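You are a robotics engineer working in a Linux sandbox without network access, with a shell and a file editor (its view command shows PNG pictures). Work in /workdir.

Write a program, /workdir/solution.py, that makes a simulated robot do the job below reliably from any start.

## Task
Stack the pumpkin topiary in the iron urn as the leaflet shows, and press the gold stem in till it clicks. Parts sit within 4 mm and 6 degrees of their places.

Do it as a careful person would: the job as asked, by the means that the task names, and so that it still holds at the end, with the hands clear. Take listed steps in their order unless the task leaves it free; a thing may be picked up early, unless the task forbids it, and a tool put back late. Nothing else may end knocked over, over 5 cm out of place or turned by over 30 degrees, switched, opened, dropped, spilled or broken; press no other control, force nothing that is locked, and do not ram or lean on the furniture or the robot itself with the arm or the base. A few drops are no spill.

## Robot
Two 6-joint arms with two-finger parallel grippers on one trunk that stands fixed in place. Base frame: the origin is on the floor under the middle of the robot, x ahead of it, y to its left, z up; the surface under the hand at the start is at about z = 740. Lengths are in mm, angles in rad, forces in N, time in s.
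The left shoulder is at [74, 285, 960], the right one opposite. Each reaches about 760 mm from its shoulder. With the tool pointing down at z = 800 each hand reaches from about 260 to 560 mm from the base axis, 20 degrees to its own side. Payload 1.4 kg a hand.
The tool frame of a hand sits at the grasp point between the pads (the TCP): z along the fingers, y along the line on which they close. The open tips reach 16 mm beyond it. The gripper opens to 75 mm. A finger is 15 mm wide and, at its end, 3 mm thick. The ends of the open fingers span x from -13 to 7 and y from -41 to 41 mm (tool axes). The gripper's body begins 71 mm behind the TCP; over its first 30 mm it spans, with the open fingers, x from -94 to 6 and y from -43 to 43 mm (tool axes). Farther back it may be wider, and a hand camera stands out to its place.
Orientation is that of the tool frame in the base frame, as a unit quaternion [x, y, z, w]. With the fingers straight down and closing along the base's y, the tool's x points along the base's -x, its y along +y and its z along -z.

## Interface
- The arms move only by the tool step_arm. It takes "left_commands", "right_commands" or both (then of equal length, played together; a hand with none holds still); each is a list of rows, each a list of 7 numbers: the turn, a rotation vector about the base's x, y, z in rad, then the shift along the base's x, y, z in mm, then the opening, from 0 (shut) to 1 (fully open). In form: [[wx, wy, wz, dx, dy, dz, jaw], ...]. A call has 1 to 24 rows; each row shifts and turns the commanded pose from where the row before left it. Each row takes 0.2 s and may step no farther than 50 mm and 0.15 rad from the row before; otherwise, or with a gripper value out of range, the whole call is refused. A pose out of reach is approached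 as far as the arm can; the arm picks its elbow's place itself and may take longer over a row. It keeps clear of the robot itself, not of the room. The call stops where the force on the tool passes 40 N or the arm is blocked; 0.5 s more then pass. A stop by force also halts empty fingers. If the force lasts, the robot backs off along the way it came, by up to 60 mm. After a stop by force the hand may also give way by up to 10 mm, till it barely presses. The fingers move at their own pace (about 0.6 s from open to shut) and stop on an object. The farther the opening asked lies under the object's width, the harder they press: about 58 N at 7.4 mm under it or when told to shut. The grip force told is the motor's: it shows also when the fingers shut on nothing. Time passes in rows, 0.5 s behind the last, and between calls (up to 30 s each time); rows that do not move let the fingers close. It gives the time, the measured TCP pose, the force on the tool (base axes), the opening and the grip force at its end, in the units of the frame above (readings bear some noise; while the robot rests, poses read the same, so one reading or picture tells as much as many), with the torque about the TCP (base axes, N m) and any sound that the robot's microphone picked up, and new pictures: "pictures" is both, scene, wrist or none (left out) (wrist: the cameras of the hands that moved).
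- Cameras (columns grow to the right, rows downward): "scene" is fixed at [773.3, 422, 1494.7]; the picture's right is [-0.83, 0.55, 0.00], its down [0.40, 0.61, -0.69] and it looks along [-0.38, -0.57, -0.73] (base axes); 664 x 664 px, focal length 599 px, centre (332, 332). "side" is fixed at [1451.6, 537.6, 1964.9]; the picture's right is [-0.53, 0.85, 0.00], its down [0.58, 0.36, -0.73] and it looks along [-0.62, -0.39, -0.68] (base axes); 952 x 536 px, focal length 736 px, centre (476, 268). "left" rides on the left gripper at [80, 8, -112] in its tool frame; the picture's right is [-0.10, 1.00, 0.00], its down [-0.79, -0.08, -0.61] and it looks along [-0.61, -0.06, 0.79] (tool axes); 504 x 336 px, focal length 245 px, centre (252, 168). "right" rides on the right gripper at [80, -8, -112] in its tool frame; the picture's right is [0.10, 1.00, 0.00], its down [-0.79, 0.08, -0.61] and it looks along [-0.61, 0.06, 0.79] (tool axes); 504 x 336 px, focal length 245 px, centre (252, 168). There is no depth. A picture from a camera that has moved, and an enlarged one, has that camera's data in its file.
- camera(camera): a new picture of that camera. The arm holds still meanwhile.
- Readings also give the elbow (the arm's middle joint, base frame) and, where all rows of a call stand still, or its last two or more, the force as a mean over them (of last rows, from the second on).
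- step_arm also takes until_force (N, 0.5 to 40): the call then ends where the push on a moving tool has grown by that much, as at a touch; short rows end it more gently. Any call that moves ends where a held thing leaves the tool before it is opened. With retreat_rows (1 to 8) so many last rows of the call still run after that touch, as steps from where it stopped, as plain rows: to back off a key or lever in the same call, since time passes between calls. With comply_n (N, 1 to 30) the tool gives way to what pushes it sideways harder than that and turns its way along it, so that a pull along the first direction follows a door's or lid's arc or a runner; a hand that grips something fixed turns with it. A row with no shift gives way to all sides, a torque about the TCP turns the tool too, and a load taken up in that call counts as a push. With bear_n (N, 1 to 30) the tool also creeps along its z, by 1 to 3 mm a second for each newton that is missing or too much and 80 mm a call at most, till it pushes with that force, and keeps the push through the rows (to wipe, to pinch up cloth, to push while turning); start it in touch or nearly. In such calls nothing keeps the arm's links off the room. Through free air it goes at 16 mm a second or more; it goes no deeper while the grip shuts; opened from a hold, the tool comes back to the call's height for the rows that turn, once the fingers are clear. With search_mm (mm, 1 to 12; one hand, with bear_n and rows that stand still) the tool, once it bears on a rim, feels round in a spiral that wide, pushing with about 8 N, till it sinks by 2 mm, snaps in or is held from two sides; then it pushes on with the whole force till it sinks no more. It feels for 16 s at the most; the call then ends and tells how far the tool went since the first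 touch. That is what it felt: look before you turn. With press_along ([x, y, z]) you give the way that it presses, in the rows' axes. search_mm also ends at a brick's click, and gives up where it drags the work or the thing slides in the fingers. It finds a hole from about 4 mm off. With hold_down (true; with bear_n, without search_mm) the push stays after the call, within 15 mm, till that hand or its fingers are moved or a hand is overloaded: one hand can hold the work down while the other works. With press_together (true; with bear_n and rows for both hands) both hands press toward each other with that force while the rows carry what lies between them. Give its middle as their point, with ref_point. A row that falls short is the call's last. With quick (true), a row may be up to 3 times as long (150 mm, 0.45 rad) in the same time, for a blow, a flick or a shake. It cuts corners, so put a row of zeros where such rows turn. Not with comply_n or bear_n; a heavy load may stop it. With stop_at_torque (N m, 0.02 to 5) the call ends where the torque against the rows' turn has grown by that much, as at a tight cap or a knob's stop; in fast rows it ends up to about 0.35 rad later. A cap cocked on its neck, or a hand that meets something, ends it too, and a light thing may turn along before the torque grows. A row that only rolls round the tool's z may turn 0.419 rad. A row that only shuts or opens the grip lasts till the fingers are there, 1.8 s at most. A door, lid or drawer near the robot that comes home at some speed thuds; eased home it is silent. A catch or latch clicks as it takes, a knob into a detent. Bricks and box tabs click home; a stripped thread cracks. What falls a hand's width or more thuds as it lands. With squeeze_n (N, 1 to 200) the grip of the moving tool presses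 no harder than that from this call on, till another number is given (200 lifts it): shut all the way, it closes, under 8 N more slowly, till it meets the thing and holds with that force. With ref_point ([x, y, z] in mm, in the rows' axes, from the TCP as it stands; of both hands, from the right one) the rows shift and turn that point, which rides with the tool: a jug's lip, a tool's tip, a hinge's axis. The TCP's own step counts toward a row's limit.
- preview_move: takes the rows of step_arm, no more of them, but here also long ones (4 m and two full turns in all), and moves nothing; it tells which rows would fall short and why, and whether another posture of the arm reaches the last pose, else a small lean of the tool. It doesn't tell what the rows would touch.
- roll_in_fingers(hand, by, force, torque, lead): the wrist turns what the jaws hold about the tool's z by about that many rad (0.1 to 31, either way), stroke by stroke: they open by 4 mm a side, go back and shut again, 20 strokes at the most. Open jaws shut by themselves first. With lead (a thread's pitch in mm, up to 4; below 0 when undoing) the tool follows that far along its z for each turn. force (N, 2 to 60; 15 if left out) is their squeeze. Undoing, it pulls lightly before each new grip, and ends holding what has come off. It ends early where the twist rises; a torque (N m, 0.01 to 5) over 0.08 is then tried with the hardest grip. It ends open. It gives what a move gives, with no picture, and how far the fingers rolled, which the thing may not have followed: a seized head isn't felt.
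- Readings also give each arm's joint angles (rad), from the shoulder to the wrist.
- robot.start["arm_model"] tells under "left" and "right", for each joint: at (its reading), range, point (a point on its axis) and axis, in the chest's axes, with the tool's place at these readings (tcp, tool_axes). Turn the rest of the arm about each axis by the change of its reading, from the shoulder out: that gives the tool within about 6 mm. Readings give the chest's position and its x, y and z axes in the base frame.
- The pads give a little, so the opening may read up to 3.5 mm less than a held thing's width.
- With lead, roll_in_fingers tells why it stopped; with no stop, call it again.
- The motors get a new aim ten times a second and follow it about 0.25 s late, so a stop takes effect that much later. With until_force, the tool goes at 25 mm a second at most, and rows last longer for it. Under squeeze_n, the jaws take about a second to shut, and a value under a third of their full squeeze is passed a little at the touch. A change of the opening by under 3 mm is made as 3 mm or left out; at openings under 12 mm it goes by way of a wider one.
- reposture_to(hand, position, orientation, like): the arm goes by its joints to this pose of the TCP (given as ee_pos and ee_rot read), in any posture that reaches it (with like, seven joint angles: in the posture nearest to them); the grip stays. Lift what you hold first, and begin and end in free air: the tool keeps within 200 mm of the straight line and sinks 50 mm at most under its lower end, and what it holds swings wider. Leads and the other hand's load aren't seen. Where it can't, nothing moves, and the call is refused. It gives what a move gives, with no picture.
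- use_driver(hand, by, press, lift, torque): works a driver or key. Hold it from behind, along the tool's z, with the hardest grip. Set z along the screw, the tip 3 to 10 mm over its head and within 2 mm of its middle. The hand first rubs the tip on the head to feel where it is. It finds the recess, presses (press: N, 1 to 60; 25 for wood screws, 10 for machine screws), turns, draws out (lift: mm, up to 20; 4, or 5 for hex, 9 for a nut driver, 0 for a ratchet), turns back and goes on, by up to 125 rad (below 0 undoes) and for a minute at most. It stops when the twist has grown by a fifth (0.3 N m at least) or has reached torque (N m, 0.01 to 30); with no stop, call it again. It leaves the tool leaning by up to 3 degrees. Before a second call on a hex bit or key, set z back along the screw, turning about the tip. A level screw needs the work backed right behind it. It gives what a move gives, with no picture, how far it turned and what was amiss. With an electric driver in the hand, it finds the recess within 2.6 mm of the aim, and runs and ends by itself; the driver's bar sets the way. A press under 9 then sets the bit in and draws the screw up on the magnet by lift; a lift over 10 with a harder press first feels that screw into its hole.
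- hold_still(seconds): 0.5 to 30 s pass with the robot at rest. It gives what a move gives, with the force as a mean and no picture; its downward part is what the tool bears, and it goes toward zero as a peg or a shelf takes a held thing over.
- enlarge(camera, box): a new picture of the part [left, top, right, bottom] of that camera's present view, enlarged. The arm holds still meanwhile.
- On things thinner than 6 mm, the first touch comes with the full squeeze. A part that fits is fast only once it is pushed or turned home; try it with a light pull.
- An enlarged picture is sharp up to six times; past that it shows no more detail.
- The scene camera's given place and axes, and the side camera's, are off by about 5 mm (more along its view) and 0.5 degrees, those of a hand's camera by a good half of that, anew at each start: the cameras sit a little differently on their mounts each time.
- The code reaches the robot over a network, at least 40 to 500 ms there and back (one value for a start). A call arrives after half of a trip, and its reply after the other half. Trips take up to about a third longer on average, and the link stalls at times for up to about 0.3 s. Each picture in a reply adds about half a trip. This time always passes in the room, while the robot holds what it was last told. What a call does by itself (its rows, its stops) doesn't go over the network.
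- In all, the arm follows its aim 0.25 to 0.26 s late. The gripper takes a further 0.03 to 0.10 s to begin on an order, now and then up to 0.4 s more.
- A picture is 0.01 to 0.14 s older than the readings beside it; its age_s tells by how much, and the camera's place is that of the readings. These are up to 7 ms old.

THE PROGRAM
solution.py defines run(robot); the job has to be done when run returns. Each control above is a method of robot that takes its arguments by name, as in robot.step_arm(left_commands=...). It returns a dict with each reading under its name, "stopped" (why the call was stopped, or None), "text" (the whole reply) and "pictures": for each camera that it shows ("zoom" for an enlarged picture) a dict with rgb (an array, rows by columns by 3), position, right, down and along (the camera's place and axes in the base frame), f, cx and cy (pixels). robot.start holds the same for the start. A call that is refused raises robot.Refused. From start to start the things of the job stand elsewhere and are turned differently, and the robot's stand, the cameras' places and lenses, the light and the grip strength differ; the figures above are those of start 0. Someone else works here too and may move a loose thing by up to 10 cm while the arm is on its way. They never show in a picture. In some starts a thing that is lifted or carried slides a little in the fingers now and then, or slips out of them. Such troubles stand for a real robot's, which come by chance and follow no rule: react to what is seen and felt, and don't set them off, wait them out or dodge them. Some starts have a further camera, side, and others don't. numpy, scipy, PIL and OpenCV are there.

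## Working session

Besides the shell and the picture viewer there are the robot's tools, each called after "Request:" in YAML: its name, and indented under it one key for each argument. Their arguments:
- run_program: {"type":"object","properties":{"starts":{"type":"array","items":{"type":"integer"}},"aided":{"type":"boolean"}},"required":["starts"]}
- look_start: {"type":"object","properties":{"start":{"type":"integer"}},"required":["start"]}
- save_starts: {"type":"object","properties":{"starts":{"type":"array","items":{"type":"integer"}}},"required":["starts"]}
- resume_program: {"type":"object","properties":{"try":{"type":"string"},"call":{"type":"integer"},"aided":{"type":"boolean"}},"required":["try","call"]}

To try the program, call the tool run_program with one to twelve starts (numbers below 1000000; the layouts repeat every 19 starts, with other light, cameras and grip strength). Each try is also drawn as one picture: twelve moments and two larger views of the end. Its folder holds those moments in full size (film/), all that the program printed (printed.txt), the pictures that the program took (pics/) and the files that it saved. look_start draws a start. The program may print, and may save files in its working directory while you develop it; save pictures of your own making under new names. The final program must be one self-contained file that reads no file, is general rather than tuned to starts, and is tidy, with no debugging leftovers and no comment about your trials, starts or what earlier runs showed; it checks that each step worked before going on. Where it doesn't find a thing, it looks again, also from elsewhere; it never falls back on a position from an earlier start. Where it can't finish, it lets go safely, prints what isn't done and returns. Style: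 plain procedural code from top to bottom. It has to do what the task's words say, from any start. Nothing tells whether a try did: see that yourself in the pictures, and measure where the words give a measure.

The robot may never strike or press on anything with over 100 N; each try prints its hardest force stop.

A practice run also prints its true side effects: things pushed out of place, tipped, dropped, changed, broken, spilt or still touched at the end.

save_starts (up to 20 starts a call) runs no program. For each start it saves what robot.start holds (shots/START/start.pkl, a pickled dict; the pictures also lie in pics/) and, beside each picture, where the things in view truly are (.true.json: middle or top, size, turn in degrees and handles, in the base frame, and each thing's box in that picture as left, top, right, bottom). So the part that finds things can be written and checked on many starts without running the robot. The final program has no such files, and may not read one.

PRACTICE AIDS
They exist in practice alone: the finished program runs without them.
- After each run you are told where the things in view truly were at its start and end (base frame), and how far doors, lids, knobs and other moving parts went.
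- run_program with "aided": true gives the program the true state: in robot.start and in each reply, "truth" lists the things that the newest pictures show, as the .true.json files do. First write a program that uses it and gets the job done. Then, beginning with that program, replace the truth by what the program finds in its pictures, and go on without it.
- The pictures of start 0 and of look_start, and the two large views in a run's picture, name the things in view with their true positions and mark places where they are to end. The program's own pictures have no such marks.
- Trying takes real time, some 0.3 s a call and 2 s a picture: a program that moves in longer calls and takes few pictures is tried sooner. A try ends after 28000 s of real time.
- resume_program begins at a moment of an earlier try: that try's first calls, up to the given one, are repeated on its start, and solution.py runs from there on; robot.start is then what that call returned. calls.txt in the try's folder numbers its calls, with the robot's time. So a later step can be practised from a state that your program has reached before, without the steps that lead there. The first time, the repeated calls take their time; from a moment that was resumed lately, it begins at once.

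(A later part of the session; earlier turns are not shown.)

```bash
cd /workdir && cat parts/1_base.py parts/2_shapes.py parts/3_estimate.py
```

```text
"""Stack the pumpkin topiary in its iron urn and press the gold stem in till it clicks.

The arms' readings are degrees off, so the program keeps one joint estimate (a Kalman filter)
of the arms' errors, the cameras' places and the parts' poses. It refines that estimate by
fitting the parts' outlines to its pictures, and plans each grasp and path against it.
Lengths are in mm, angles in rad, and a pose is a 4 x 4 matrix.
"""
import re

import cv2
import numpy as np
from numpy.linalg import inv, norm
from scipy.spatial import ConvexHull
from scipy.spatial.transform import Rotation

DEG = np.pi / 180
TABLE = 740.0
SIDE = {"left": 1.0, "right": -1.0}
OTHER = {"left": "right", "right": "left"}
X, Y, Z = 0, 1, 2


# ---------------------------------------------------------------- geometry

def pose(rotation, position):
    result = np.eye(4)
    result[:3, :3], result[:3, 3] = rotation, position
    return result


def shift(x=0.0, y=0.0, z=0.0):
    """A pure shift; arrays give a stack of poses."""
    offset = np.stack(np.broadcast_arrays(x, y, z), -1)
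    result = np.zeros(offset.shape[:-1] + (4, 4)) + np.eye(4)
    result[..., :3, 3] = offset
    return result


def spin(axis, angle):
    """A pure turn about X, Y or Z; an array gives a stack of poses."""
    result = np.zeros(np.shape(angle) + (4, 4)) + np.eye(4)
    i, j = (axis + 1) % 3, (axis + 2) % 3
    result[..., i, i] = result[..., j, j] = np.cos(angle)
    result[..., j, i], result[..., i, j] = np.sin(angle), -np.sin(angle)
    return result


def carry(frame, points):
    """Points given in a frame (or a stack of frames), seen from outside it."""
    return np.asarray(points) @ np.swapaxes(frame[..., :3, :3], -1, -2) + frame[..., None, :3, 3]


def nudged(start, step):
    """The pose shifted by step[:3] and turned about its own origin by step[3:]."""
    return pose(Rotation.from_rotvec(step[3:]).as_matrix() @ start[:3, :3], start[:3, 3] + step[:3])


def gap(start, end):
    """The step that nudges one pose onto another."""
    turn = Rotation.from_matrix(end[:3, :3] @ start[:3, :3].T).as_rotvec()
    return np.r_[end[:3, 3] - start[:3, 3], turn]


def heading(frame):
    return np.arctan2(frame[1, 0], frame[0, 0])


def lean(frame):
    return np.arccos(np.clip(frame[..., 2, 2], -1, 1))


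def upright(frame, height):
    """The pose set straight at a height, with its place and heading kept."""
    return shift(frame[X, 3], frame[Y, 3], height) @ spin(Z, heading(frame))


def crossing(vector):
    x, y, z = vector
    return np.array([[0, -z, y], [z, 0, -x], [-y, x, 0]])


def grid(*axes):
    """All combinations of the values, as one flat array for each axis."""
    return [values.ravel() for values in np.meshgrid(*axes, indexing="ij")]


# ---------------------------------------------------------------- the arms

DOWN = np.diag([-1.0, 1.0, -1.0, 1.0])
UPPER_ARM, FOREARM, FOREARM_RISE, WRIST = 264.0, 245.0, 60.0, 74.0
FLANGE = shift(-44, 0, -166.3) @ DOWN
JOINT_AXES = (Z, Y, Y, Y, X, Z)
JOINT_LOW = np.array([-2.0, -1.5, 0.42, -1.535, -1.4, -2.059])
JOINT_HIGH = np.array([2.0, 2.059, 3.0, 1.535, 1.4, 2.059])
JOINT_STIFFNESS = np.array([80, 80, 80, 10, 10, 10]) * 1000.0     # N mm per rad
FULL_OPENING = 75.0


def shoulder(hand):
    return shift(60, 300 * SIDE[hand], 960)


def link_frames(joints):
    """The frames of the six links and of the tool, from the shoulder."""
    mounts = (shift(), shift(20), shift(0, 0, UPPER_ARM) @ spin(Y, -np.pi / 2),
              shift(FOREARM, 0, FOREARM_RISE) @ spin(Y, -np.pi / 2), shift(0, 0, -WRIST), shift())
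    frames = [np.eye(4)]
    for i, (mount, axis) in enumerate(zip(mounts, JOINT_AXES)):
        frames.append(frames[-1] @ mount @ spin(axis, joints[..., i]))
    return np.stack(frames[1:] + [frames[-1] @ FLANGE], -3)


def solve_joints(tool):
    """The joint angles that put the tool at a pose given from the shoulder; NaN if too far."""
    wrist = tool @ inv(FLANGE)
    x, y, z = np.moveaxis(wrist[..., :3, 3], -1, 0)
    swing = np.arctan2(y, x)
    local = spin(Z, -swing) @ wrist
    pitch = np.arctan2(local[..., 0, 2], local[..., 2, 2])
    out, up = np.hypot(x, y) - 20 + WRIST * np.sin(pitch), z + WRIST * np.cos(pitch)
    fore = np.hypot(FOREARM, FOREARM_RISE)
    cosine = (out ** 2 + up ** 2 - UPPER_ARM ** 2 - fore ** 2) / (2 * UPPER_ARM * fore)
    bend = np.arccos(np.where(np.abs(cosine) <= 1, cosine, np.nan))
    lift = np.arctan2(out, up) - np.arctan2(fore * np.sin(bend), UPPER_ARM + fore * cosine)
    elbow = bend + np.arctan2(FOREARM_RISE, FOREARM)
    return np.stack([swing, lift, elbow, pitch + np.pi - lift - elbow,
                     -np.arcsin(np.clip(local[..., 1, 2], -1, 1)),
                     np.arctan2(local[..., 1, 0], local[..., 1, 1])], -1)


def spare(joints):
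    """How far the joints are from their nearest limit; below zero if out of reach."""
    return np.nan_to_num(np.minimum(joints - JOINT_LOW, JOINT_HIGH - joints).min(-1), nan=-1.0)


# ---------------------------------------------------------------- shapes

def skin(rings, creases=(), plain=(), painted=None):
    """A closed mesh over a stack of rings.

    Its outline is fitted to pictures, except on the plain bands; the creases are rings that
    show even inside the outline; the painted bands (all, if not told) have the thing's colour.
    """
    count, around = rings.shape[:2]
    band, step = grid(np.arange(count - 1), np.arange(around))
    a, b = band * around + step, band * around + (step + 1) % around
    faces = np.r_[np.c_[a, b, b + around], np.c_[a, b + around, a + around]]
    upper = len(a)
    edges = np.r_[np.c_[b, b + around, a, upper + b], np.c_[a, b + around, upper + a, a],
                  np.c_[a, b, a, upper + a - around]]
    used = ~np.isin(band, plain)
    crease = np.r_[np.zeros(2 * upper, bool), np.isin(band, creases)]
    keep = crease | np.r_[used, used, used & (band > 0) & ~np.isin(band - 1, plain)]
    paint = np.tile(used if painted is None else np.isin(band, painted), 3)
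    return {"points": rings.reshape(-1, 3), "faces": faces, "edges": edges[keep],
            "crease": crease[keep], "paint": paint[keep]}


def joined(*meshes):
    points = np.cumsum([0] + [len(mesh["points"]) for mesh in meshes])
    faces = np.cumsum([0] + [len(mesh["faces"]) for mesh in meshes])
    offsets = {"faces": points, "edges": np.c_[points, points, faces, faces]}
    return {key: np.concatenate([mesh[key] + offsets[key][i] if key in offsets else mesh[key]
                                 for i, mesh in enumerate(meshes)]) for key in meshes[0]}


def lathe(profile, around=48):
    """Rings of a round shape, from (radius, height) pairs."""
    radius, height = np.array(profile, float).T
    radius, angle = np.maximum(radius, 0.05), np.arange(around) * 2 * np.pi / around
    return np.stack([np.outer(radius, np.cos(angle)), np.outer(radius, np.sin(angle)),
                     np.outer(height, np.ones(around))], -1)


def slab(sections):
    """Rings of a closed shape, from rectangles given as (x0, x1, y0, y1, z)."""
    rings = np.array([[(x1, y1, z), (x0, y1, z), (x0, y0, z), (x1, y0, z)]
                      for x0, x1, y0, y1, z in sections], float)
    first, last = (0.99 * ring.mean(0) + 0.01 * ring for ring in (rings[0], rings[-1]))
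    return np.r_[[first], rings, [last]]


def block(half_x, half_y, bottom, top):
    return slab([(-half_x, half_x, -half_y, half_y, z) for z in (bottom, top)])


def urn_mesh():
    bowl = [(0, 12), (33, 12), (33, 16), (16, 28), (16, 40), (34, 55), (42, 72), (43, 89.5),
            (49.8, 89.5), (49.8, 92.6), (44, 92.6), (44, 92), (41.6, 92), (40.6, 93.5), (36, 95.9),
            (22, 97.2), (6, 97.8), (5.05, 96.8), (5.05, 80), (0, 80)]
    return joined(skin(lathe(bowl, 60), creases=[12, 17], plain=[*range(7), 10, 11, 17, 18],
                       painted=range(12, 16)),
                  skin(block(41.7, 41.7, 0, 14.6), painted=()))


def collar_mesh(radius):
    hub = [(5.6, 0), (18.2, 0), (18.2, 12), (16.5, 14), (5.9, 14), (5.6, 13.2), (5.6, 0)]
    half = np.array([(1, 0), (0.752, 0.126), (0.745, 0.22), (0.471, 0.135), (0.576, 0.309),
                     (0.531, 0.386), (0.3, 0.347), (0, 0.15)]) * (radius - 15) + (15, 0)
    rim = np.c_[np.r_[half[:0:-1] * (1, -1), half], np.full(15, 2.55)]
    core = 0.99 * np.array([0.3 * radius + 10.5, 0, 2.55]) + 0.01 * rim
    pieces = [skin(lathe(hub, 36), creases=[5], plain=[0, 5], painted=())]
    for angle in np.arange(6) * 60 * DEG:
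        leaf = skin(carry(spin(Z, angle), [core - (0, 0, 0.3), rim, core + (0, 0, 0.3)]))
        ends = leaf["edges"][:, :2]
        outer = ((ends >= 17) & (ends <= 27)).all(1)
        pieces.append({**leaf, **{key: leaf[key][outer] for key in ("edges", "crease", "paint")}})
    return joined(*pieces)


def pumpkin_mesh(radius, height, hole):
    side = np.array([(0.3, 0), (0.556, 0.02), (0.674, 0.059), (0.777, 0.117), (0.865, 0.191),
                     (0.934, 0.28), (0.981, 0.387), (1, 0.5), (0.987, 0.604), (0.947, 0.698),
                     (0.885, 0.783), (0.801, 0.86), (0.688, 0.927), (0.558, 0.977), (0.426, 1),
                     (0.305, 1)]) * (radius, height)
    bore = [(hole, height - 0.7), (hole - 0.5, height - 2), (hole - 0.5, height - 12)]
    rings = lathe(np.r_[[(0, 1)], side, bore, [(0, height - 12)]], 60)
    rings[1:17, :, :2] *= 1 - np.tile([0, 0.013, 0.042, 0.089, 0.042, 0.013], 10)[:, None]
    return skin(rings, creases=[17], plain=[17, 18, 19])


def stem_mesh():
    """The stem from its round sections as (x, z, radius, slant); z = 0 lies under its flange."""
    sections = [(0, -10.9, 0, 0), (0, -10.9, 2.45, 0), (0, -10.15, 3.2, 0), (0, 0, 3.2, 0),
                (0, 0, 9.7, 0), (0, 2.2, 9.7, 0), (0, 2.3, 8.6, 0), (0, 7, 6.6, 0),
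                (0.2, 13, 5.75, 0.14), (1.1, 20, 5.65, 0.3), (3.5, 27, 5.35, 0.51),
                (6.55, 30.9, 5.3, 0.65), (6.55, 30.9, 0, 0.65)]
    return skin(np.array([carry(shift(x, 0, z) @ spin(Y, slant), lathe([(radius, 0)], 20)[0])
                          for x, z, radius, slant in sections]))


FINGER_SECTIONS = np.array([(-94, 6.6, 2.8, 27, -62), (-50.3, 6.6, 1.9, 18, -38),
                            (-28.9, 6.6, 1, 7.2, -12.4), (-6.8, 6.6, 0, 2.4, 14),
                            (-4.6, 5.6, 0.4, 2.3, 15.5)])


def fingers_mesh(opening):
    """Both fingers in the tool frame; only their tapered ends are fitted."""
    x0, x1, inner, outer, z = FINGER_SECTIONS.T
    inner, outer = inner + opening / 2, outer + opening / 2
    return joined(*[skin(slab(np.c_[x0, x1, y0, y1, z]), plain=[0, 1])
                    for y0, y1 in ((inner, outer), (-outer, -inner))])


LEAFLET_FACE = spin(X, -27 * DEG)
MESHES = {
    "urn": urn_mesh(),
    "red collar": collar_mesh(59.0),
    "yellow collar": collar_mesh(53.1),
    "brown collar": collar_mesh(46.7),
    "orange pumpkin": pumpkin_mesh(32.5, 52, 5.3),
    "white pumpkin": pumpkin_mesh(28.0, 46, 5.3),
    "green pumpkin": pumpkin_mesh(23.4, 40, 3.8),
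    "dowel holder": skin(block(79.7, 24.8, 0, 21.6), creases=[2]),
    "stem rest": skin(lathe([(4, 0), (20, 0), (20, 15.7), (4, 15.7), (4, 0)]), [3], [3]),
    "gold stem": stem_mesh(),
    "leaflet": skin(carry(LEAFLET_FACE, block(210, 1, 0, 297))),
}
HOLES = {"middle dowel": 0, "second dowel": -55, "third dowel": 55}
DOWELS = tuple(HOLES)
for dowel in DOWELS:
    MESHES[dowel] = skin(lathe([(0, 0), (3.3, 0), (4.9, 1.6), (4.9, 45.4), (3.3, 47), (0, 47)], 24))


def arm_balls(hand, opening):
    """Balls that cover an arm, as rows of (link, x, y, z, radius); link 6 is the tool."""
    finger = [(-3.5, 1.4, 13.5, 1.8), (5, 1.4, 13.5, 1.8), (-15, 2.7, 0, 3), (-5, 2.7, 2, 3),
              (4, 2.7, 0, 3), (-27, 4.3, -14, 4.5), (-12, 4.3, -14, 4.5), (3, 4.3, -14, 4.5),
              (-41, 8, -32, 9), (-20, 8, -32, 9), (0, 8, -32, 9), (-60, 14, -56, 16),
              (-33, 14, -56, 16), (-6, 14, -56, 16), (-82, 14, -66, 17)]
    balls = [(6, x, side * (y + opening / 2), z, r) for x, y, z, r in finger for side in (1, -1)]
    balls += [(6, x, y, -82, 22) for x in (-76, -44, -12) for y in (-28, 0, 28)]
    balls += [(6, x, 6 * SIDE[hand], -126, 12) for x in (10, 35, 60)]
    balls += [(6, 88, 9 * SIDE[hand], -122, 15), (6, -47, 0, -115, 40), (6, -44, 0, -145, 36),
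              (6, -44, 0, -175, 42), (3, 0, 0, 0, 50), (3, 0, 0, -37, 45), (3, 45, 0, -74, 45)]
    balls += [(2, x, 0, 60, 42) for x in (20, 75, 130, 185)]
    balls += [(2, 0, 0, 0, 50)] + [(1, 0, 0, z, 45) for z in (66, 132, 198)]
    return np.array(balls)


GRIPPER_BODY = skin(slab([(-94, 6, -44, 44, z) for z in (-95, -66)]))
PLATFORM, PLATFORM_HALF = shift(40, 0, 840), (120, 430, 30)
PLATFORM_MESH = skin(block(120, 430, -30, 30))


# ---------------------------------------------------------------- the joint estimate

THINGS = tuple(MESHES)
CAMERAS = ("scene", "side", "left", "right")
TOOL = {hand: hand + " tool" for hand in SIDE}
UNKNOWNS = THINGS + CAMERAS + tuple(f"{hand} {part}" for hand in SIDE
                                    for part in ("base", "joints", "sag", "tool"))
SLOT = {name: slice(6 * i, 6 * i + 6) for i, name in enumerate(UNKNOWNS)}

now = {}        # the robot and its latest readings
lenses = {}     # camera -> the focal length, centre and size of its whole picture
poses = {}      # frame -> its pose in its parent; things that are not found yet have none
parents = {}    # frame -> the frame that carries it, or None for the room
errors = {}     # an arm's joint offsets, and how much its joints sag under weight
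covariance = np.zeros((6 * len(UNKNOWNS),) * 2)


def doubt(across, along, tilt, turn):
    """Standard deviations of a pose: mm across and along z, degrees of tilt and of turn."""
    return np.array([across, across, along, tilt * DEG, tilt * DEG, turn * DEG])


TOOL_PLAY = doubt(0.55, 0.55, 0.2, 0.2)


def loosen(name, deviations):
    covariance[SLOT[name], SLOT[name]] += np.diag(np.square(deviations))


def assume(name, local, parent, deviations):
    """Start a frame's estimate afresh."""
    poses[name], parents[name] = local, parent
    covariance[SLOT[name]] = covariance[:, SLOT[name]] = 0
    loosen(name, deviations)


def camera_pose(picture):
    u, _, v = np.linalg.svd(np.c_[picture["right"], picture["down"], picture["along"]])
    return pose(u @ v, picture["position"])


def read_pose(hand):
    return pose(Rotation.from_quat(now[hand + "_ee_rot"]).as_matrix(), now[hand + "_ee_pos"])


def read_joints(hand):
    """The joint angles as read; the tool's pose tells them with more digits than the list."""
    listed = np.array(now[hand + "_joint angles"])[[0, 1, 3, 4, 5, 6]] - (0, 0, 0, 0, np.pi / 2, 0)
    listed *= (-SIDE[hand], 1, 1, 1, SIDE[hand], SIDE[hand])
    solved = solve_joints(inv(shoulder(hand)) @ read_pose(hand))
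    return solved if np.abs(solved - listed).max() < 0.03 else listed


def begin(robot):
    for table in (now, lenses, poses, parents, errors):
        table.clear()
    covariance[:] = 0
    now.update(robot.start, robot=robot, clicked=False, failed={})
    now.update({hand + " jaw": FULL_OPENING for hand in SIDE})
    for camera, picture in robot.start["pictures"].items():
        lenses[camera] = {"f": picture["f"], "centre": np.array([picture["cx"], picture["cy"]]),
                          "size": np.array(picture["rgb"].shape[1::-1])}
        if camera in SIDE:
            mount = inv(read_pose(camera)) @ camera_pose(picture)
            assume(camera, mount, TOOL[camera], doubt(3, 3.5, 0.35, 0.35))
        else:
            assume(camera, camera_pose(picture), None, doubt(6, 7, 0.5, 0.5))
    for hand in SIDE:
        assume(hand + " base", shoulder(hand), None, doubt(8, 8, 1.0, 0.5))
        assume(TOOL[hand], np.eye(4), hand + " base", TOOL_PLAY)
        errors[hand + " joints"], errors[hand + " sag"] = np.zeros(6), np.zeros(6)
        loosen(hand + " joints", np.array([1.2, 1.5, 1.5, 3, 2.5, 4.5]) * DEG)
        loosen(hand + " sag", np.array([0, 0.5, 0.5, 1, 1, 0]) * DEG)


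def take_readings(reply):
    """Note a reply. What is known of a tool's play fades as the tool moves on."""
    before = {hand: read_pose(hand) for hand in SIDE}
    now.update(reply)
    now["clicked"] |= bool(re.search("heard:.*(snap|click)", reply["text"]))
    for hand, tool in TOOL.items():
        step = gap(before[hand], read_pose(hand))
        moved = norm(step[:3]) + 250 * norm(step[3:])
        if moved > 1:
            kept = np.exp(-moved / 200) * 0.97
            poses[tool] = nudged(np.eye(4), kept * gap(np.eye(4), poses[tool]))
            covariance[SLOT[tool]] *= kept
            covariance[:, SLOT[tool]] *= kept
            loosen(tool, TOOL_PLAY * np.sqrt(1 - kept ** 2))
    return reply


def joint_axes(links):
    return np.stack([links[..., i, :3, axis] for i, axis in enumerate(JOINT_AXES)], -2)


def levers(joints):
    """The lever of the gripper's weight about each joint, in units of 300 mm."""
    links = link_frames(joints)
    arms = carry(links[..., 6, :, :], [(-44, 0, -100)]) - links[..., :6, :3, 3]
    return np.cross(arms, joint_axes(links))[..., 2] / 300


def joint_error(hand, joints):
    return errors[hand + " joints"] + errors[hand + " sag"] * levers(joints)


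def true_links(hand, joints):
    return poses[hand + " base"] @ link_frames(joints + joint_error(hand, joints))


def joints_for(hand, tool):
    """The joint readings at which the tool truly stands at this pose."""
    true = solve_joints(inv(poses[hand + " base"]) @ tool @ inv(poses[TOOL[hand]]))
    return true - joint_error(hand, true - errors[hand + " joints"])


def twist_of(parent, frame):
    """How a frame's six unknowns move it in the room, as a twist about the room's origin."""
    axes = parent[:3, :3]
    return np.block([[axes, crossing(frame[:3, 3]) @ axes], [np.zeros((3, 3)), axes]])


def locate(name):
    """A frame's pose in the room, and its twist for a change of each unknown."""
    if name is None:
        return np.eye(4), np.zeros((6, len(covariance)))
    parent, twists = locate(parents[name])
    if name in TOOL.values():
        hand = name.split()[0]
        joints = read_joints(hand)
        links = true_links(hand, joints)
        axes, parent = joint_axes(links), links[6]
        twists[:, SLOT[hand + " joints"]] = np.c_[np.cross(links[:6, :3, 3], axes), axes].T
        twists[:, SLOT[hand + " sag"]] = twists[:, SLOT[hand + " joints"]] * levers(joints)
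    frame = parent @ poses[name]
    twists[:, SLOT[name]] = twist_of(parent, frame)
    return frame, twists


def where(name):
    return locate(name)[0]


def relative(name, reference):
    """A frame's pose in another one, and the nudge it gets from a change of each unknown."""
    (frame, twists), (base, base_twists) = locate(name), locate(reference)
    return inv(base) @ frame, inv(twist_of(base, frame)) @ (twists - base_twists)


def hand_over(name, parent):
    """From now on the thing moves with another parent; it stays where it is."""
    poses[name], nudges = relative(name, parent)
    parents[name] = parent
    covariance[SLOT[name]] = nudges @ covariance
    covariance[:, SLOT[name]] = covariance @ nudges.T


def absorb(name, reference, seen, weight, pull, noise):
    """Take in a measured relative pose, given by its fit's normal equations at `seen`."""
    applied = np.zeros(len(covariance))
    for _ in range(3):
        expected, nudges = relative(name, reference)
        spread = covariance @ nudges.T
        soften = inv(np.eye(6) + weight @ (nudges @ spread + noise))
        total = spread @ soften @ (weight @ (gap(expected, seen) + nudges @ applied) + pull)
        for frame in poses:
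            poses[frame] = nudged(poses[frame], (total - applied)[SLOT[frame]])
        for key in errors:
            errors[key] += (total - applied)[SLOT[key]]
        applied = total
    learned = spread @ soften @ weight @ spread.T
    covariance[:] -= (learned + learned.T) / 2


def found():
    return [name for name in THINGS if name in poses and parents[name] in (None, *poses)]


def balls_at(hand, joints, balls):
    """The centres of an arm's balls in the room, for one posture or a stack of them."""
    frames = true_links(hand, joints)[..., balls[:, 0].astype(int), :, :]
    return (frames[..., :3, :3] @ balls[:, 1:4, None])[..., 0] + frames[..., :3, 3]
```

```bash
cd /workdir && cat parts/4_vision.py parts/7_move.py; cat dev/drop.py
```

```text
# ---------------------------------------------------------------- pictures

# Hues as (log red/green, log blue/green), counted from a neutral grey.
GREY_FROM_TABLE = np.array([0.11, -0.08])
HUES = {"urn": (-0.08, -0.4), "red": (0.75, -0.21), "yellow": (0.2, -0.66),
        "brown": (0.3, -0.27), "orange": (0.53, -0.57), "green": (-0.11, -0.24),
        "gold": (0.22, -0.48), "wood": (0.19, -0.33)}


def snapshot(camera, box=None):
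    """A new picture, whole or enlarged, prepared for edges and colours."""
    if box is None:
        shot = take_readings(now["robot"].camera(camera=camera))["pictures"][camera]
    else:
        shot = take_readings(now["robot"].enlarge(camera=camera, box=box))["pictures"]["zoom"]
    logs = np.log(cv2.GaussianBlur(shot["rgb"].astype(np.float32), (0, 0), 0.8) + 12)
    light = logs.mean(2, keepdims=True)
    picture = {"camera": camera, "f": shot["f"], "centre": np.array([shot["cx"], shot["cy"]]),
               "size": np.array(logs.shape[1::-1]), "contrast": 2 * logs - 1.4 * light,
               "colour": np.dstack([logs[..., ::2] - logs[..., 1:2], light]), "tints": {}}
    if "table" not in lenses[camera]:
        colours = picture["colour"].reshape(-1, 3)
        blue = colours[:, 1] - colours[:, 0]
        lenses[camera]["table"] = np.median(colours[blue > np.percentile(blue, 93) - 0.06], 0)
    picture["colour"] -= lenses[camera]["table"]
    return picture


def paint_of(name):
    first = name.split()[0]
    return ("dark" if name in TOOL.values() else "white" if first in ("white", "leaflet")
            else first if first in HUES else "wood")


def tint(picture, paint):
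    """For each pixel, how well it matches a colour, from 0 to 1."""
    if paint not in picture["tints"]:
        hue, light = picture["colour"][..., :2] - GREY_FROM_TABLE, picture["colour"][..., 2]
        if paint in HUES:
            a, b = HUES[paint]
            length = np.hypot(a, b)
            misfit = np.hypot((hue @ (a, b) / length ** 2 - 1) / 0.3,
                              hue @ (b, -a) / length / (0.03 + 0.07 * length))
        elif paint == "white":
            misfit = np.hypot(norm(hue - (0.03, -0.06), axis=2) / 0.06, np.minimum(light, 0) / 0.3)
        elif paint == "dark":
            misfit = np.hypot(norm(hue, axis=2) / 0.1, np.maximum(light + 0.8, 0) / 0.2)
        else:
            misfit = norm(hue + GREY_FROM_TABLE, axis=2) / 0.04
        picture["tints"][paint] = np.minimum(1.6 * np.exp(-misfit ** 2 / 2), 1).astype(np.float32)
    return picture["tints"][paint]


def project(lens, points):
    return points[..., :2] / np.maximum(points[..., 2:], 1) * lens["f"] + lens["centre"]


def in_view(lens, pixels, border=0):
    return ((pixels > border) & (pixels < lens["size"] - border)).all(-1)


def sample(image, pixels):
    """The image's values at an array (rows, columns, 2) of places."""
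    return cv2.remap(image, (pixels - 0.5).astype(np.float32), None, cv2.INTER_LINEAR)


def mesh_of(name):
    return MESHES[name] if name in MESHES else fingers_mesh(now[name.split()[0] + "_opening"])


def scenery(camera):
    """All that can block a camera's view, in its frame: named meshes, and the arms' balls."""
    into = inv(where(camera))
    solids = [(name, mesh_of(name), into @ where(name)) for name in found() + list(TOOL.values())]
    solids += [(None, GRIPPER_BODY, into @ where(tool)) for tool in TOOL.values()]
    solids.append((None, PLATFORM_MESH, into @ PLATFORM))
    balls = []
    for hand in SIDE:
        thick = arm_balls(hand, 0)
        thick = thick[thick[:, 4] > 30]
        balls.append(np.c_[carry(into, balls_at(hand, read_joints(hand), thick)), thick[:, 4]])
    return [(name, carry(frame, mesh["points"]), mesh["faces"])
            for name, mesh, frame in solids], np.vstack(balls)


def pass_balls(points, balls):
    """Which of the sight lines to these points run through one of the balls."""
    share = np.clip(points @ balls[:, :3].T / (points ** 2).sum(1, keepdims=True), 0, 1)
    return (norm(share[..., None] * points[:, None] - balls[:, :3], axis=2) < balls[:, 3]).any(1)


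def pass_mesh(points, corners, faces):
    """Which of the sight lines to these points run through a mesh."""
    middle = corners.mean(0)
    near = pass_balls(points, np.r_[middle, norm(corners - middle, axis=1).max()][None])
    if near.any():
        triangles = corners[faces]
        duals = np.cross(triangles[:, [1, 2, 0]], triangles[:, [2, 0, 1]])
        volume = (triangles[:, 0] * duals[:, 0]).sum(1)
        duals = (duals[volume < 0] / volume[volume < 0, None, None]).astype(np.float32)
        a, b, c = (points[near].astype(np.float32) @ duals[:, i].T for i in range(3))
        near[near] = ((a > 0) & (b > 0) & (c > 0) & (a + b + c > 1)).any(1)
    return near


def outline(picture, name, seen, blockers):
    """Points on the visible outline of a thing at a pose in the camera's frame, or None."""
    mesh = mesh_of(name)
    corners = carry(seen, mesh["points"])
    pixels = project(picture, corners)
    if corners[:, 2].min() < 20 or not in_view(picture, pixels).any():
        return None
    a, b, c = pixels[mesh["faces"]].transpose(1, 2, 0)
    front = (b - a)[0] * (c - a)[1] < (b - a)[1] * (c - a)[0]
    first, second = front[mesh["edges"][:, 2:]].T
    drawn = (first != second) | (mesh["crease"] & first)
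    ends = np.where(first[:, None], mesh["edges"][:, :2], mesh["edges"][:, 1::-1])[drawn]
    runs = pixels[ends[:, 1]] - pixels[ends[:, 0]]
    lengths = norm(runs, axis=1) + 1e-9
    pitch = max(2.5, lengths.sum() / 320)
    marks = np.arange(pitch / 2, lengths.sum(), pitch)
    edge = np.searchsorted(np.cumsum(lengths), marks)
    share = ((np.cumsum(lengths)[edge] - marks) / lengths[edge])[:, None]
    points = corners[ends[edge, 0]] * share + corners[ends[edge, 1]] * (1 - share)
    normals = np.c_[-runs[edge, 1], runs[edge, 0]] / lengths[edge, None]
    probes = (points + np.c_[0.03 * normals, np.zeros(len(edge))]) * (1 - 1 / points[:, 2:])
    shown = ~pass_mesh(probes, corners, mesh["faces"])
    possible = shown.sum()
    shown &= in_view(picture, project(picture, points), 4) & ~pass_balls(probes, blockers[1])
    for other, other_corners, faces in blockers[0]:
        if other != name and shown.any():
            shown[shown] = ~pass_mesh(probes[shown], other_corners, faces)
    if shown.sum() < max(16, 0.15 * possible):
        return None
    return {"points": carry(inv(seen), points[shown]), "normals": normals[shown],
            "paint": mesh["paint"][drawn][edge][shown], "share": shown.sum() / possible}


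def search(picture, name, line, expected, spread):
    """Slide the outline over the picture to where it best encloses the thing's colour."""
    points = carry(expected, line["points"])
    middle = points.mean(0)
    scale = picture["f"] / middle[2]
    to_pixels = scale * np.c_[np.eye(2), -middle[:2] / middle[2]]
    to_pixels = np.c_[to_pixels, -to_pixels @ crossing(middle - expected[:3, 3])]
    cell = max(1.0, 0.7 * scale)
    blur = to_pixels @ spread @ to_pixels.T
    reach = int(min(3.5 * np.sqrt(np.diag(blur).max()) / cell, 110))
    if line["paint"].sum() < 12 or reach < 3:
        return 0.0, expected
    inset = max(1.5, 2.0 * scale)
    pad = reach + 4
    small = cv2.resize(tint(picture, paint_of(name)), None, fx=1 / cell, fy=1 / cell,
                       interpolation=cv2.INTER_AREA)
    small = np.pad(small, pad)
    pixels, normals = project(picture, points)[line["paint"]], line["normals"][line["paint"]]
    score = np.zeros((2 * reach + 1,) * 2, np.float32)
    for sign in (1, -1):
        for u, v in ((pixels - sign * inset * normals) / cell).astype(int) + pad - reach:
            score += sign / len(pixels) * small[v:v + len(score), u:u + len(score)]
    offsets = cell * np.c_[tuple(grid(*[np.arange(-reach, reach + 1)] * 2)[::-1])]
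    settle = inv(blur + np.eye(2) * cell ** 2 / 4)
    score = score.ravel() - 0.01 * (offsets @ settle * offsets).sum(1)
    best = score.argmax()
    return score[best], nudged(expected, spread @ to_pixels.T @ settle @ offsets[best])


def find_edges(picture, pixels, normals, width):
    """The offset along each normal to the likeliest edge, and how clear that edge is."""
    steps = np.arange(-int(2.5 * width + 4), int(2.5 * width + 4) + 1.0)
    lines = pixels[:, None] + normals[:, None] * steps[:, None]
    sideways = (normals[:, ::-1] * (-1, 1))[:, None]
    profile = sum(sample(picture["contrast"], lines + k * sideways) for k in (-1.2, 0, 1.2)) / 3
    slope = norm(profile[:, 2:] - profile[:, :-2], axis=2)
    before, peak, after = slope[:, :-2], slope[:, 1:-1], slope[:, 2:]
    merit = np.minimum(peak, 0.5) * (peak > before) * (peak >= after)
    merit = merit * np.exp(-(steps[2:-2] / width) ** 2 / 2)
    best = np.arange(len(pixels)), merit.argmax(1)
    fine = (before - after)[best] / (2 * (before + after - 2 * peak)[best] - 1e-9)
    return steps[2:-2][best[1]] + np.clip(fine, -0.5, 0.5), np.clip(merit[best] / 0.13 - 0.3, 0, 1)


def fit_outline(picture, name, seen, expected, spread, blockers):
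    """Draw a thing's outline onto the picture's edges; tells how well it lies there."""
    scale = picture["f"] / seen[2, 3]
    size = np.ptp(mesh_of(name)["points"], axis=0).max()
    final = max(0.9, 0.3 * scale)
    first = scale * (0.7 + size / 2 * np.sqrt(np.diag(spread)[3:].max()))
    for count, width in enumerate(np.geomspace(np.clip(first, 2 * final, 12), final, 8)):
        if count in (0, 4):
            line = outline(picture, name, seen, blockers)
            if line is None:
                return None
        points, normals = carry(seen, line["points"]), line["normals"]
        pixels = project(picture, points)
        offset, clarity = find_edges(picture, pixels, normals, 1.3 * width)
        push = np.c_[normals, -(normals * points[:, :2]).sum(1) / points[:, 2]]
        push *= picture["f"] / points[:, 2:]
        rows = np.c_[push, np.cross(points - seen[:3, 3], push)]
        trust = clarity / (width ** 2 + offset ** 2) * min(1, 150 / len(offset))
        weight, pull = rows.T @ (rows * trust[:, None]), rows.T @ (trust * offset)
        linearised, so_far = seen, gap(expected, seen)
        total = spread @ np.linalg.solve(np.eye(6) + weight @ spread, pull + weight @ so_far)
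        seen = nudged(expected, total)
    inside = (pixels - max(1.5, 1.5 * scale) * normals)[line["paint"]]
    colour = sample(tint(picture, paint_of(name)), inside[None]).mean() if len(inside) > 11 else 1
    support = (clarity * np.exp(-(offset / final) ** 2 / 2)).mean()
    return {"support": support, "colour": colour, "merit": support + 0.5 * min(colour, 0.4),
            "surprise": total @ np.linalg.solve(spread, total), "share": line["share"],
            "measured": (linearised, weight, pull)}


def model_noise(picture, name, seen):
    """What no fit gets rid of: slight errors of shape, which look most like depth and tilt."""
    distance = norm(seen[:3, 3])
    along = np.outer(seen[:3, 3], seen[:3, 3]) / distance ** 2
    slip = 0.1 + 0.15 * distance / picture["f"]
    share = slip / np.cbrt(np.ptp(mesh_of(name)["points"], axis=0).prod())
    noise = np.diag([slip ** 2] * 3 + [(0.003 + share) ** 2] * 3)
    noise[:3, :3] += along * (2 * distance * share) ** 2
    noise[3:, 3:] += (np.eye(3) - along) * (3 * share) ** 2
    return noise


def best_fit(picture, name, guesses, slack, blockers):
    """The best fit of a thing's outline near any of the guesses, given extra slack; or None."""
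    before, starts, fits = poses[name], [], []
    for guess in guesses:
        poses[name] = guess
        expected, nudges = relative(name, picture["camera"])
        line = outline(picture, name, expected, blockers)
        if line is not None:
            noise, own = model_noise(picture, name, expected), nudges[:, SLOT[name]] * slack
            spread = nudges @ covariance @ nudges.T + own @ own.T + noise
            score, seen = search(picture, name, line, expected, spread)
            starts.append((score, seen, expected, spread, guess, noise))
            if norm(gap(seen, expected)[:3]) > 0.8:     # colour misleads where wood is before wood
                starts.append((-1, expected, expected, spread, guess, noise))
    poses[name] = before
    for _, seen, expected, spread, guess, noise in sorted(starts, key=lambda start: -start[0])[:6]:
        fit = fit_outline(picture, name, seen, expected, spread, blockers)
        if fit:
            fits.append({**fit, "guess": guess, "noise": noise, "slack": slack})
    return max(fits, key=lambda fit: fit["merit"] - (fit["surprise"] > 30), default=None)


def freedom(name):
    """How far a thing may shift unnoticed: in the fingers, on a support or on the table."""
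    if name in TOOL.values():
        return TOOL_PLAY
    if parents[name] in TOOL.values():
        return doubt(2, 2, 7, 7)
    if parents[name]:
        return doubt(0.8, 0.5, 1.2 if name in DOWELS else 0.3, 5)
    return doubt(3, 0.5, 3, 8) if kind(name) in ("stem", "dowel") else doubt(2.5, 0, 0, 4)


def accept(picture, name, fit):
    poses[name] = fit["guess"]
    loosen(name, fit["slack"])
    absorb(name, picture["camera"], *fit["measured"], fit["noise"])


def sight(picture, name):
    """Look for a thing where it is expected, and refine the estimate by it if it is there."""
    blockers = scenery(picture["camera"])
    fit = best_fit(picture, name, [poses[name]], np.zeros(6), blockers)
    if fit and (fit["surprise"] > 12 or fit["support"] < 0.6):
        shifted = best_fit(picture, name, [poses[name]], freedom(name), blockers)
        if fit["surprise"] > 12 or (shifted and shifted["support"] > fit["support"] + 0.1):
            fit = shifted
    if not fit or fit["merit"] < 0.6 + 0.05 * fit["slack"].any() or fit["surprise"] > 25:
        return False
    accept(picture, name, fit)
    return True


def sight_all(picture, last=()):
    """Refine the estimate by all the things that show large enough; returns their names."""
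    into, sizes = inv(where(picture["camera"])), {}
    for name in found():
        pixels = project(picture, carry(into @ where(name), MESHES[name]["points"]))
        if name != "leaflet" and in_view(picture, pixels).mean() > 0.25:
            sizes[name] = np.ptp(pixels, axis=0).max()
    order = sorted(sizes, key=lambda name: (name in last, -sizes[name]))
    return {name for name in order if sizes[name] > 28 and sight(picture, name)}


def box_around(camera, points, margin):
    """The part of a camera's view that shows these points with a margin in mm, or None."""
    lens, points = lenses[camera], carry(inv(where(camera)), points)
    pixels = project(lens, points)
    if points[:, 2].min() < 20 or in_view(lens, pixels).mean() < 0.3:
        return None
    scale = lens["f"] / points[:, 2].mean()
    half = np.ptp(pixels, axis=0) / 2 + margin * scale
    half = lens["size"] / 2 * min(1, max((2 * half / lens["size"]).max(), 1 / 6, scale / 5))
    middle = np.clip((pixels.min(0) + pixels.max(0)) / 2, half, lens["size"] - half)
    return [int(value) for value in np.r_[middle - half, middle + half].round()]


def look(camera, *names, margin=15):
    """Take a close picture of these things and refine the estimate; returns what was seen."""
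    points = np.vstack([carry(where(name), MESHES[name]["points"]) for name in names])
    box = box_around(camera, points, margin)
    return set() if box is None else sight_all(snapshot(camera, box), names)


# ---------------------------------------------------------------- moving

STILL = np.zeros(6)


def send(hand, steps, pace=48.0, **options):
    """Move the commanded pose by these steps; False if the arm was stopped or fell short."""
    if not np.isfinite(steps).all():
        return False
    rows = []
    for step in steps:
        count = int(max(norm(step[:3]) / pace, norm(step[3:]) / min(0.145, pace / 180))) + 1
        row = np.r_[step[3:] / count, step[:3] / count, now[hand + " jaw"] / FULL_OPENING]
        rows += [row.tolist()] * count
    for first in range(0, len(rows), 24):
        commands = {hand + "_commands": rows[first:first + 24]}
        try:
            reply = take_readings(now["robot"].step_arm(**commands, **options))
        except now["robot"].Refused:
            return False
        if reply["stopped"] or "out of reach" in reply["text"]:
            return False
    return True


def set_jaw(hand, opening, **options):
    if abs(opening - now[hand + " jaw"]) > 1 or options:
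        now[hand + " jaw"] = opening
        send(hand, [STILL] * 4, **options)


def travel(hand, goal):
    """Bring the arm to a posture along a free path, starting and stopping gently."""
    for direct in (True, False, False):
        path = find_path(hand, goal, direct)
        if path is None:
            continue
        tools = [read_pose(hand)]
        for start, end in zip(path, path[1:]):
            probe = link_frames(np.linspace(start, end, 9))[:, 6]
            steps = np.array([gap(a, b) for a, b in zip(probe, probe[1:])])
            rows = 8 * np.maximum(norm(steps[:, :3], axis=1) / 26, norm(steps[:, 3:], axis=1) / 0.09)
            share = (1 - np.cos(np.linspace(0, np.pi, int(rows.max()) + 3)[1:, None])) / 2
            tools += list(shoulder(hand) @ link_frames(start + share * (end - start))[:, 6])
        if send(hand, [gap(a, b) for a, b in zip(tools, tools[1:])] + [STILL]):
            return True
        if now["stopped"]:
            break
    return False


def step_to(hand, tool):
    """The step from the arm's reading to where the tool truly stands at this pose."""
    joints = joints_for(hand, tool)
    if not np.isfinite(joints).all():
        return np.full(6, np.nan)
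    return gap(read_pose(hand), shoulder(hand) @ link_frames(joints)[6])


def overdone(hand, pushed, limit):
    """Whether the command is farther ahead of the tool than friction in the joints explains."""
    return norm(pushed[:3]) > (limit if norm(now[hand + "_ft_force"]) < 6 else 11)


def ease_off(hand, pushed):
    """Take back a push, all but what the joints' friction holds."""
    if norm(pushed[:3]) > 9:
        send(hand, [-pushed * (1 - 3 / norm(pushed[:3]))], pace=8)


def reach(hand, tool, tolerance=0.7):
    """Move the tool straight to a pose nearby, and make up for friction and sag.

    The joints stick and slip, so the longer this takes, the less exact it has to be.
    """
    pushed = np.zeros(6)
    for count in range(15):
        step = step_to(hand, tool)
        miss = norm(step[:3] * (1, 1, 0.6))
        if max(miss, norm(step[3:]) / DEG) < tolerance + 0.15 * max(count - 3, 0):
            return True
        if count == 14 or (count and overdone(hand, pushed + step, 26)):
            break
        pushed += step * bool(count)
        if not send(hand, [step] if count else [step, STILL], pace=9):
            return False
    if pushed[:3] @ step[:3] > 0.7 * norm(pushed[:3]):
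        ease_off(hand, pushed)
    return miss < 2 + tolerance


def holding(hand):
    """Whether the fingers stand apart by about the width of what they took."""
    name = held(hand)
    return name is not None and 0.6 * grip_width(name) < now[hand + "_opening"] < grip_width(name) + 7


def tool_for(name, frame, height=0.0):
    """Where the tool has to be for the thing that it holds to stand this high over a pose."""
    return shift(0, 0, height) @ frame @ inv(poses[name])


def height_over(name, seat):
    return where(name)[Z, 3] - seat[Z, 3]


def lower(hand, name, seat, entry):
    """Let a held thing down onto its seat, till it is there or rests on something."""
    pushed = np.zeros(6)
    for _ in range(40):
        height = height_over(name, seat)
        if height < 0.9 or overdone(hand, pushed, 17) or not holding(hand):
            break
        entered = height < entry - 3
        stride = np.clip(height - 0.3, 1.5, 5.0 if entered or height > entry + 7 else 2.0)
        aside = step_to(hand, tool_for(name, seat, height)) * (0.6 if entered else 1.0)
        step = aside + step_to(hand, shift(0, 0, -stride) @ where(TOOL[hand]))
        before = read_pose(hand)
        if not send(hand, [step / 2] * 2):
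            return
        pushed += step - gap(before, read_pose(hand))
    ease_off(hand, pushed)


def press(hand, name, seat):
    """Give a held thing ever firmer pushes straight down, till it clicks.

    The joints are soft, so each is commanded past its reading by just what its load bends it.
    """
    for newtons in (13, 17, 21, 26):
        if now["clicked"] or not holding(hand) or not -6 < height_over(name, seat) < 5:
            return
        joints = read_joints(hand)
        links = link_frames(joints)
        arms = carry(links[6], [poses[name][:3, 3]]) - links[:6, :3, 3]
        bend = -newtons * np.cross(joint_axes(links), arms)[:, Z] / JOINT_STIFFNESS
        swell = np.minimum(np.r_[0:11, 11:-1:-1], 10)[:, None] / 10
        tools = link_frames(joints + swell * bend)[:, 6]
        if not send(hand, [gap(a, b) for a, b in zip(tools, tools[1:])]):
            return


def let_go(hand, name, parent):
    """Open the fingers and withdraw them from a thing, which now belongs to its parent."""
    hand_over(name, parent)
    set_jaw(hand, open_width(name))
    reach(hand, way_out(where(TOOL[hand]), hover_height(name)), 3)


# ---- stress test: let a carried thing fall at a random moment
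DROPS = np.random.default_rng(); DROPPED = []
_send2 = send
def send(hand, steps, pace=48.0, **k):
    stack = [f.name for f in traceback.extract_stack()]
    lifting = 'pick' in stack and 'reach' in stack and held(hand) and len(steps) == 2
    if held(hand) and holding(hand) and len(DROPPED) < 2 and DROPS.random() < (0.17 if 'travel' in stack else 0.03 if lifting else 0):
        steps = list(steps)
        if lifting: steps = [steps[0] / 5] * 5 + [STILL]
        i = int(DROPS.integers(1, len(steps))); DROPPED.append(held(hand))
        rows = [np.r_[s[3:], s[:3], 0] for s in steps] + [np.zeros(7)] * 3
        for r in rows[i:i + 3]: r[6] = min(1, (now[hand + '_opening'] + 8) / 75)
        rows = [r.tolist() for r in rows[:i + 3]] + [[0.0] * 7] * 6
        say('!! DROPPING', held(hand), 'heard', 'row', i, 'of', len(steps))
        for a in range(0, len(rows), 24): take_readings(now['robot'].step_arm(**{hand + '_commands': rows[a:a + 24]}))
        say('   dropped from', brief(where(held(hand))))
        now['stopped'] = 'the held thing left'
        return False
    return _send2(hand, steps, pace=pace, **k)
```

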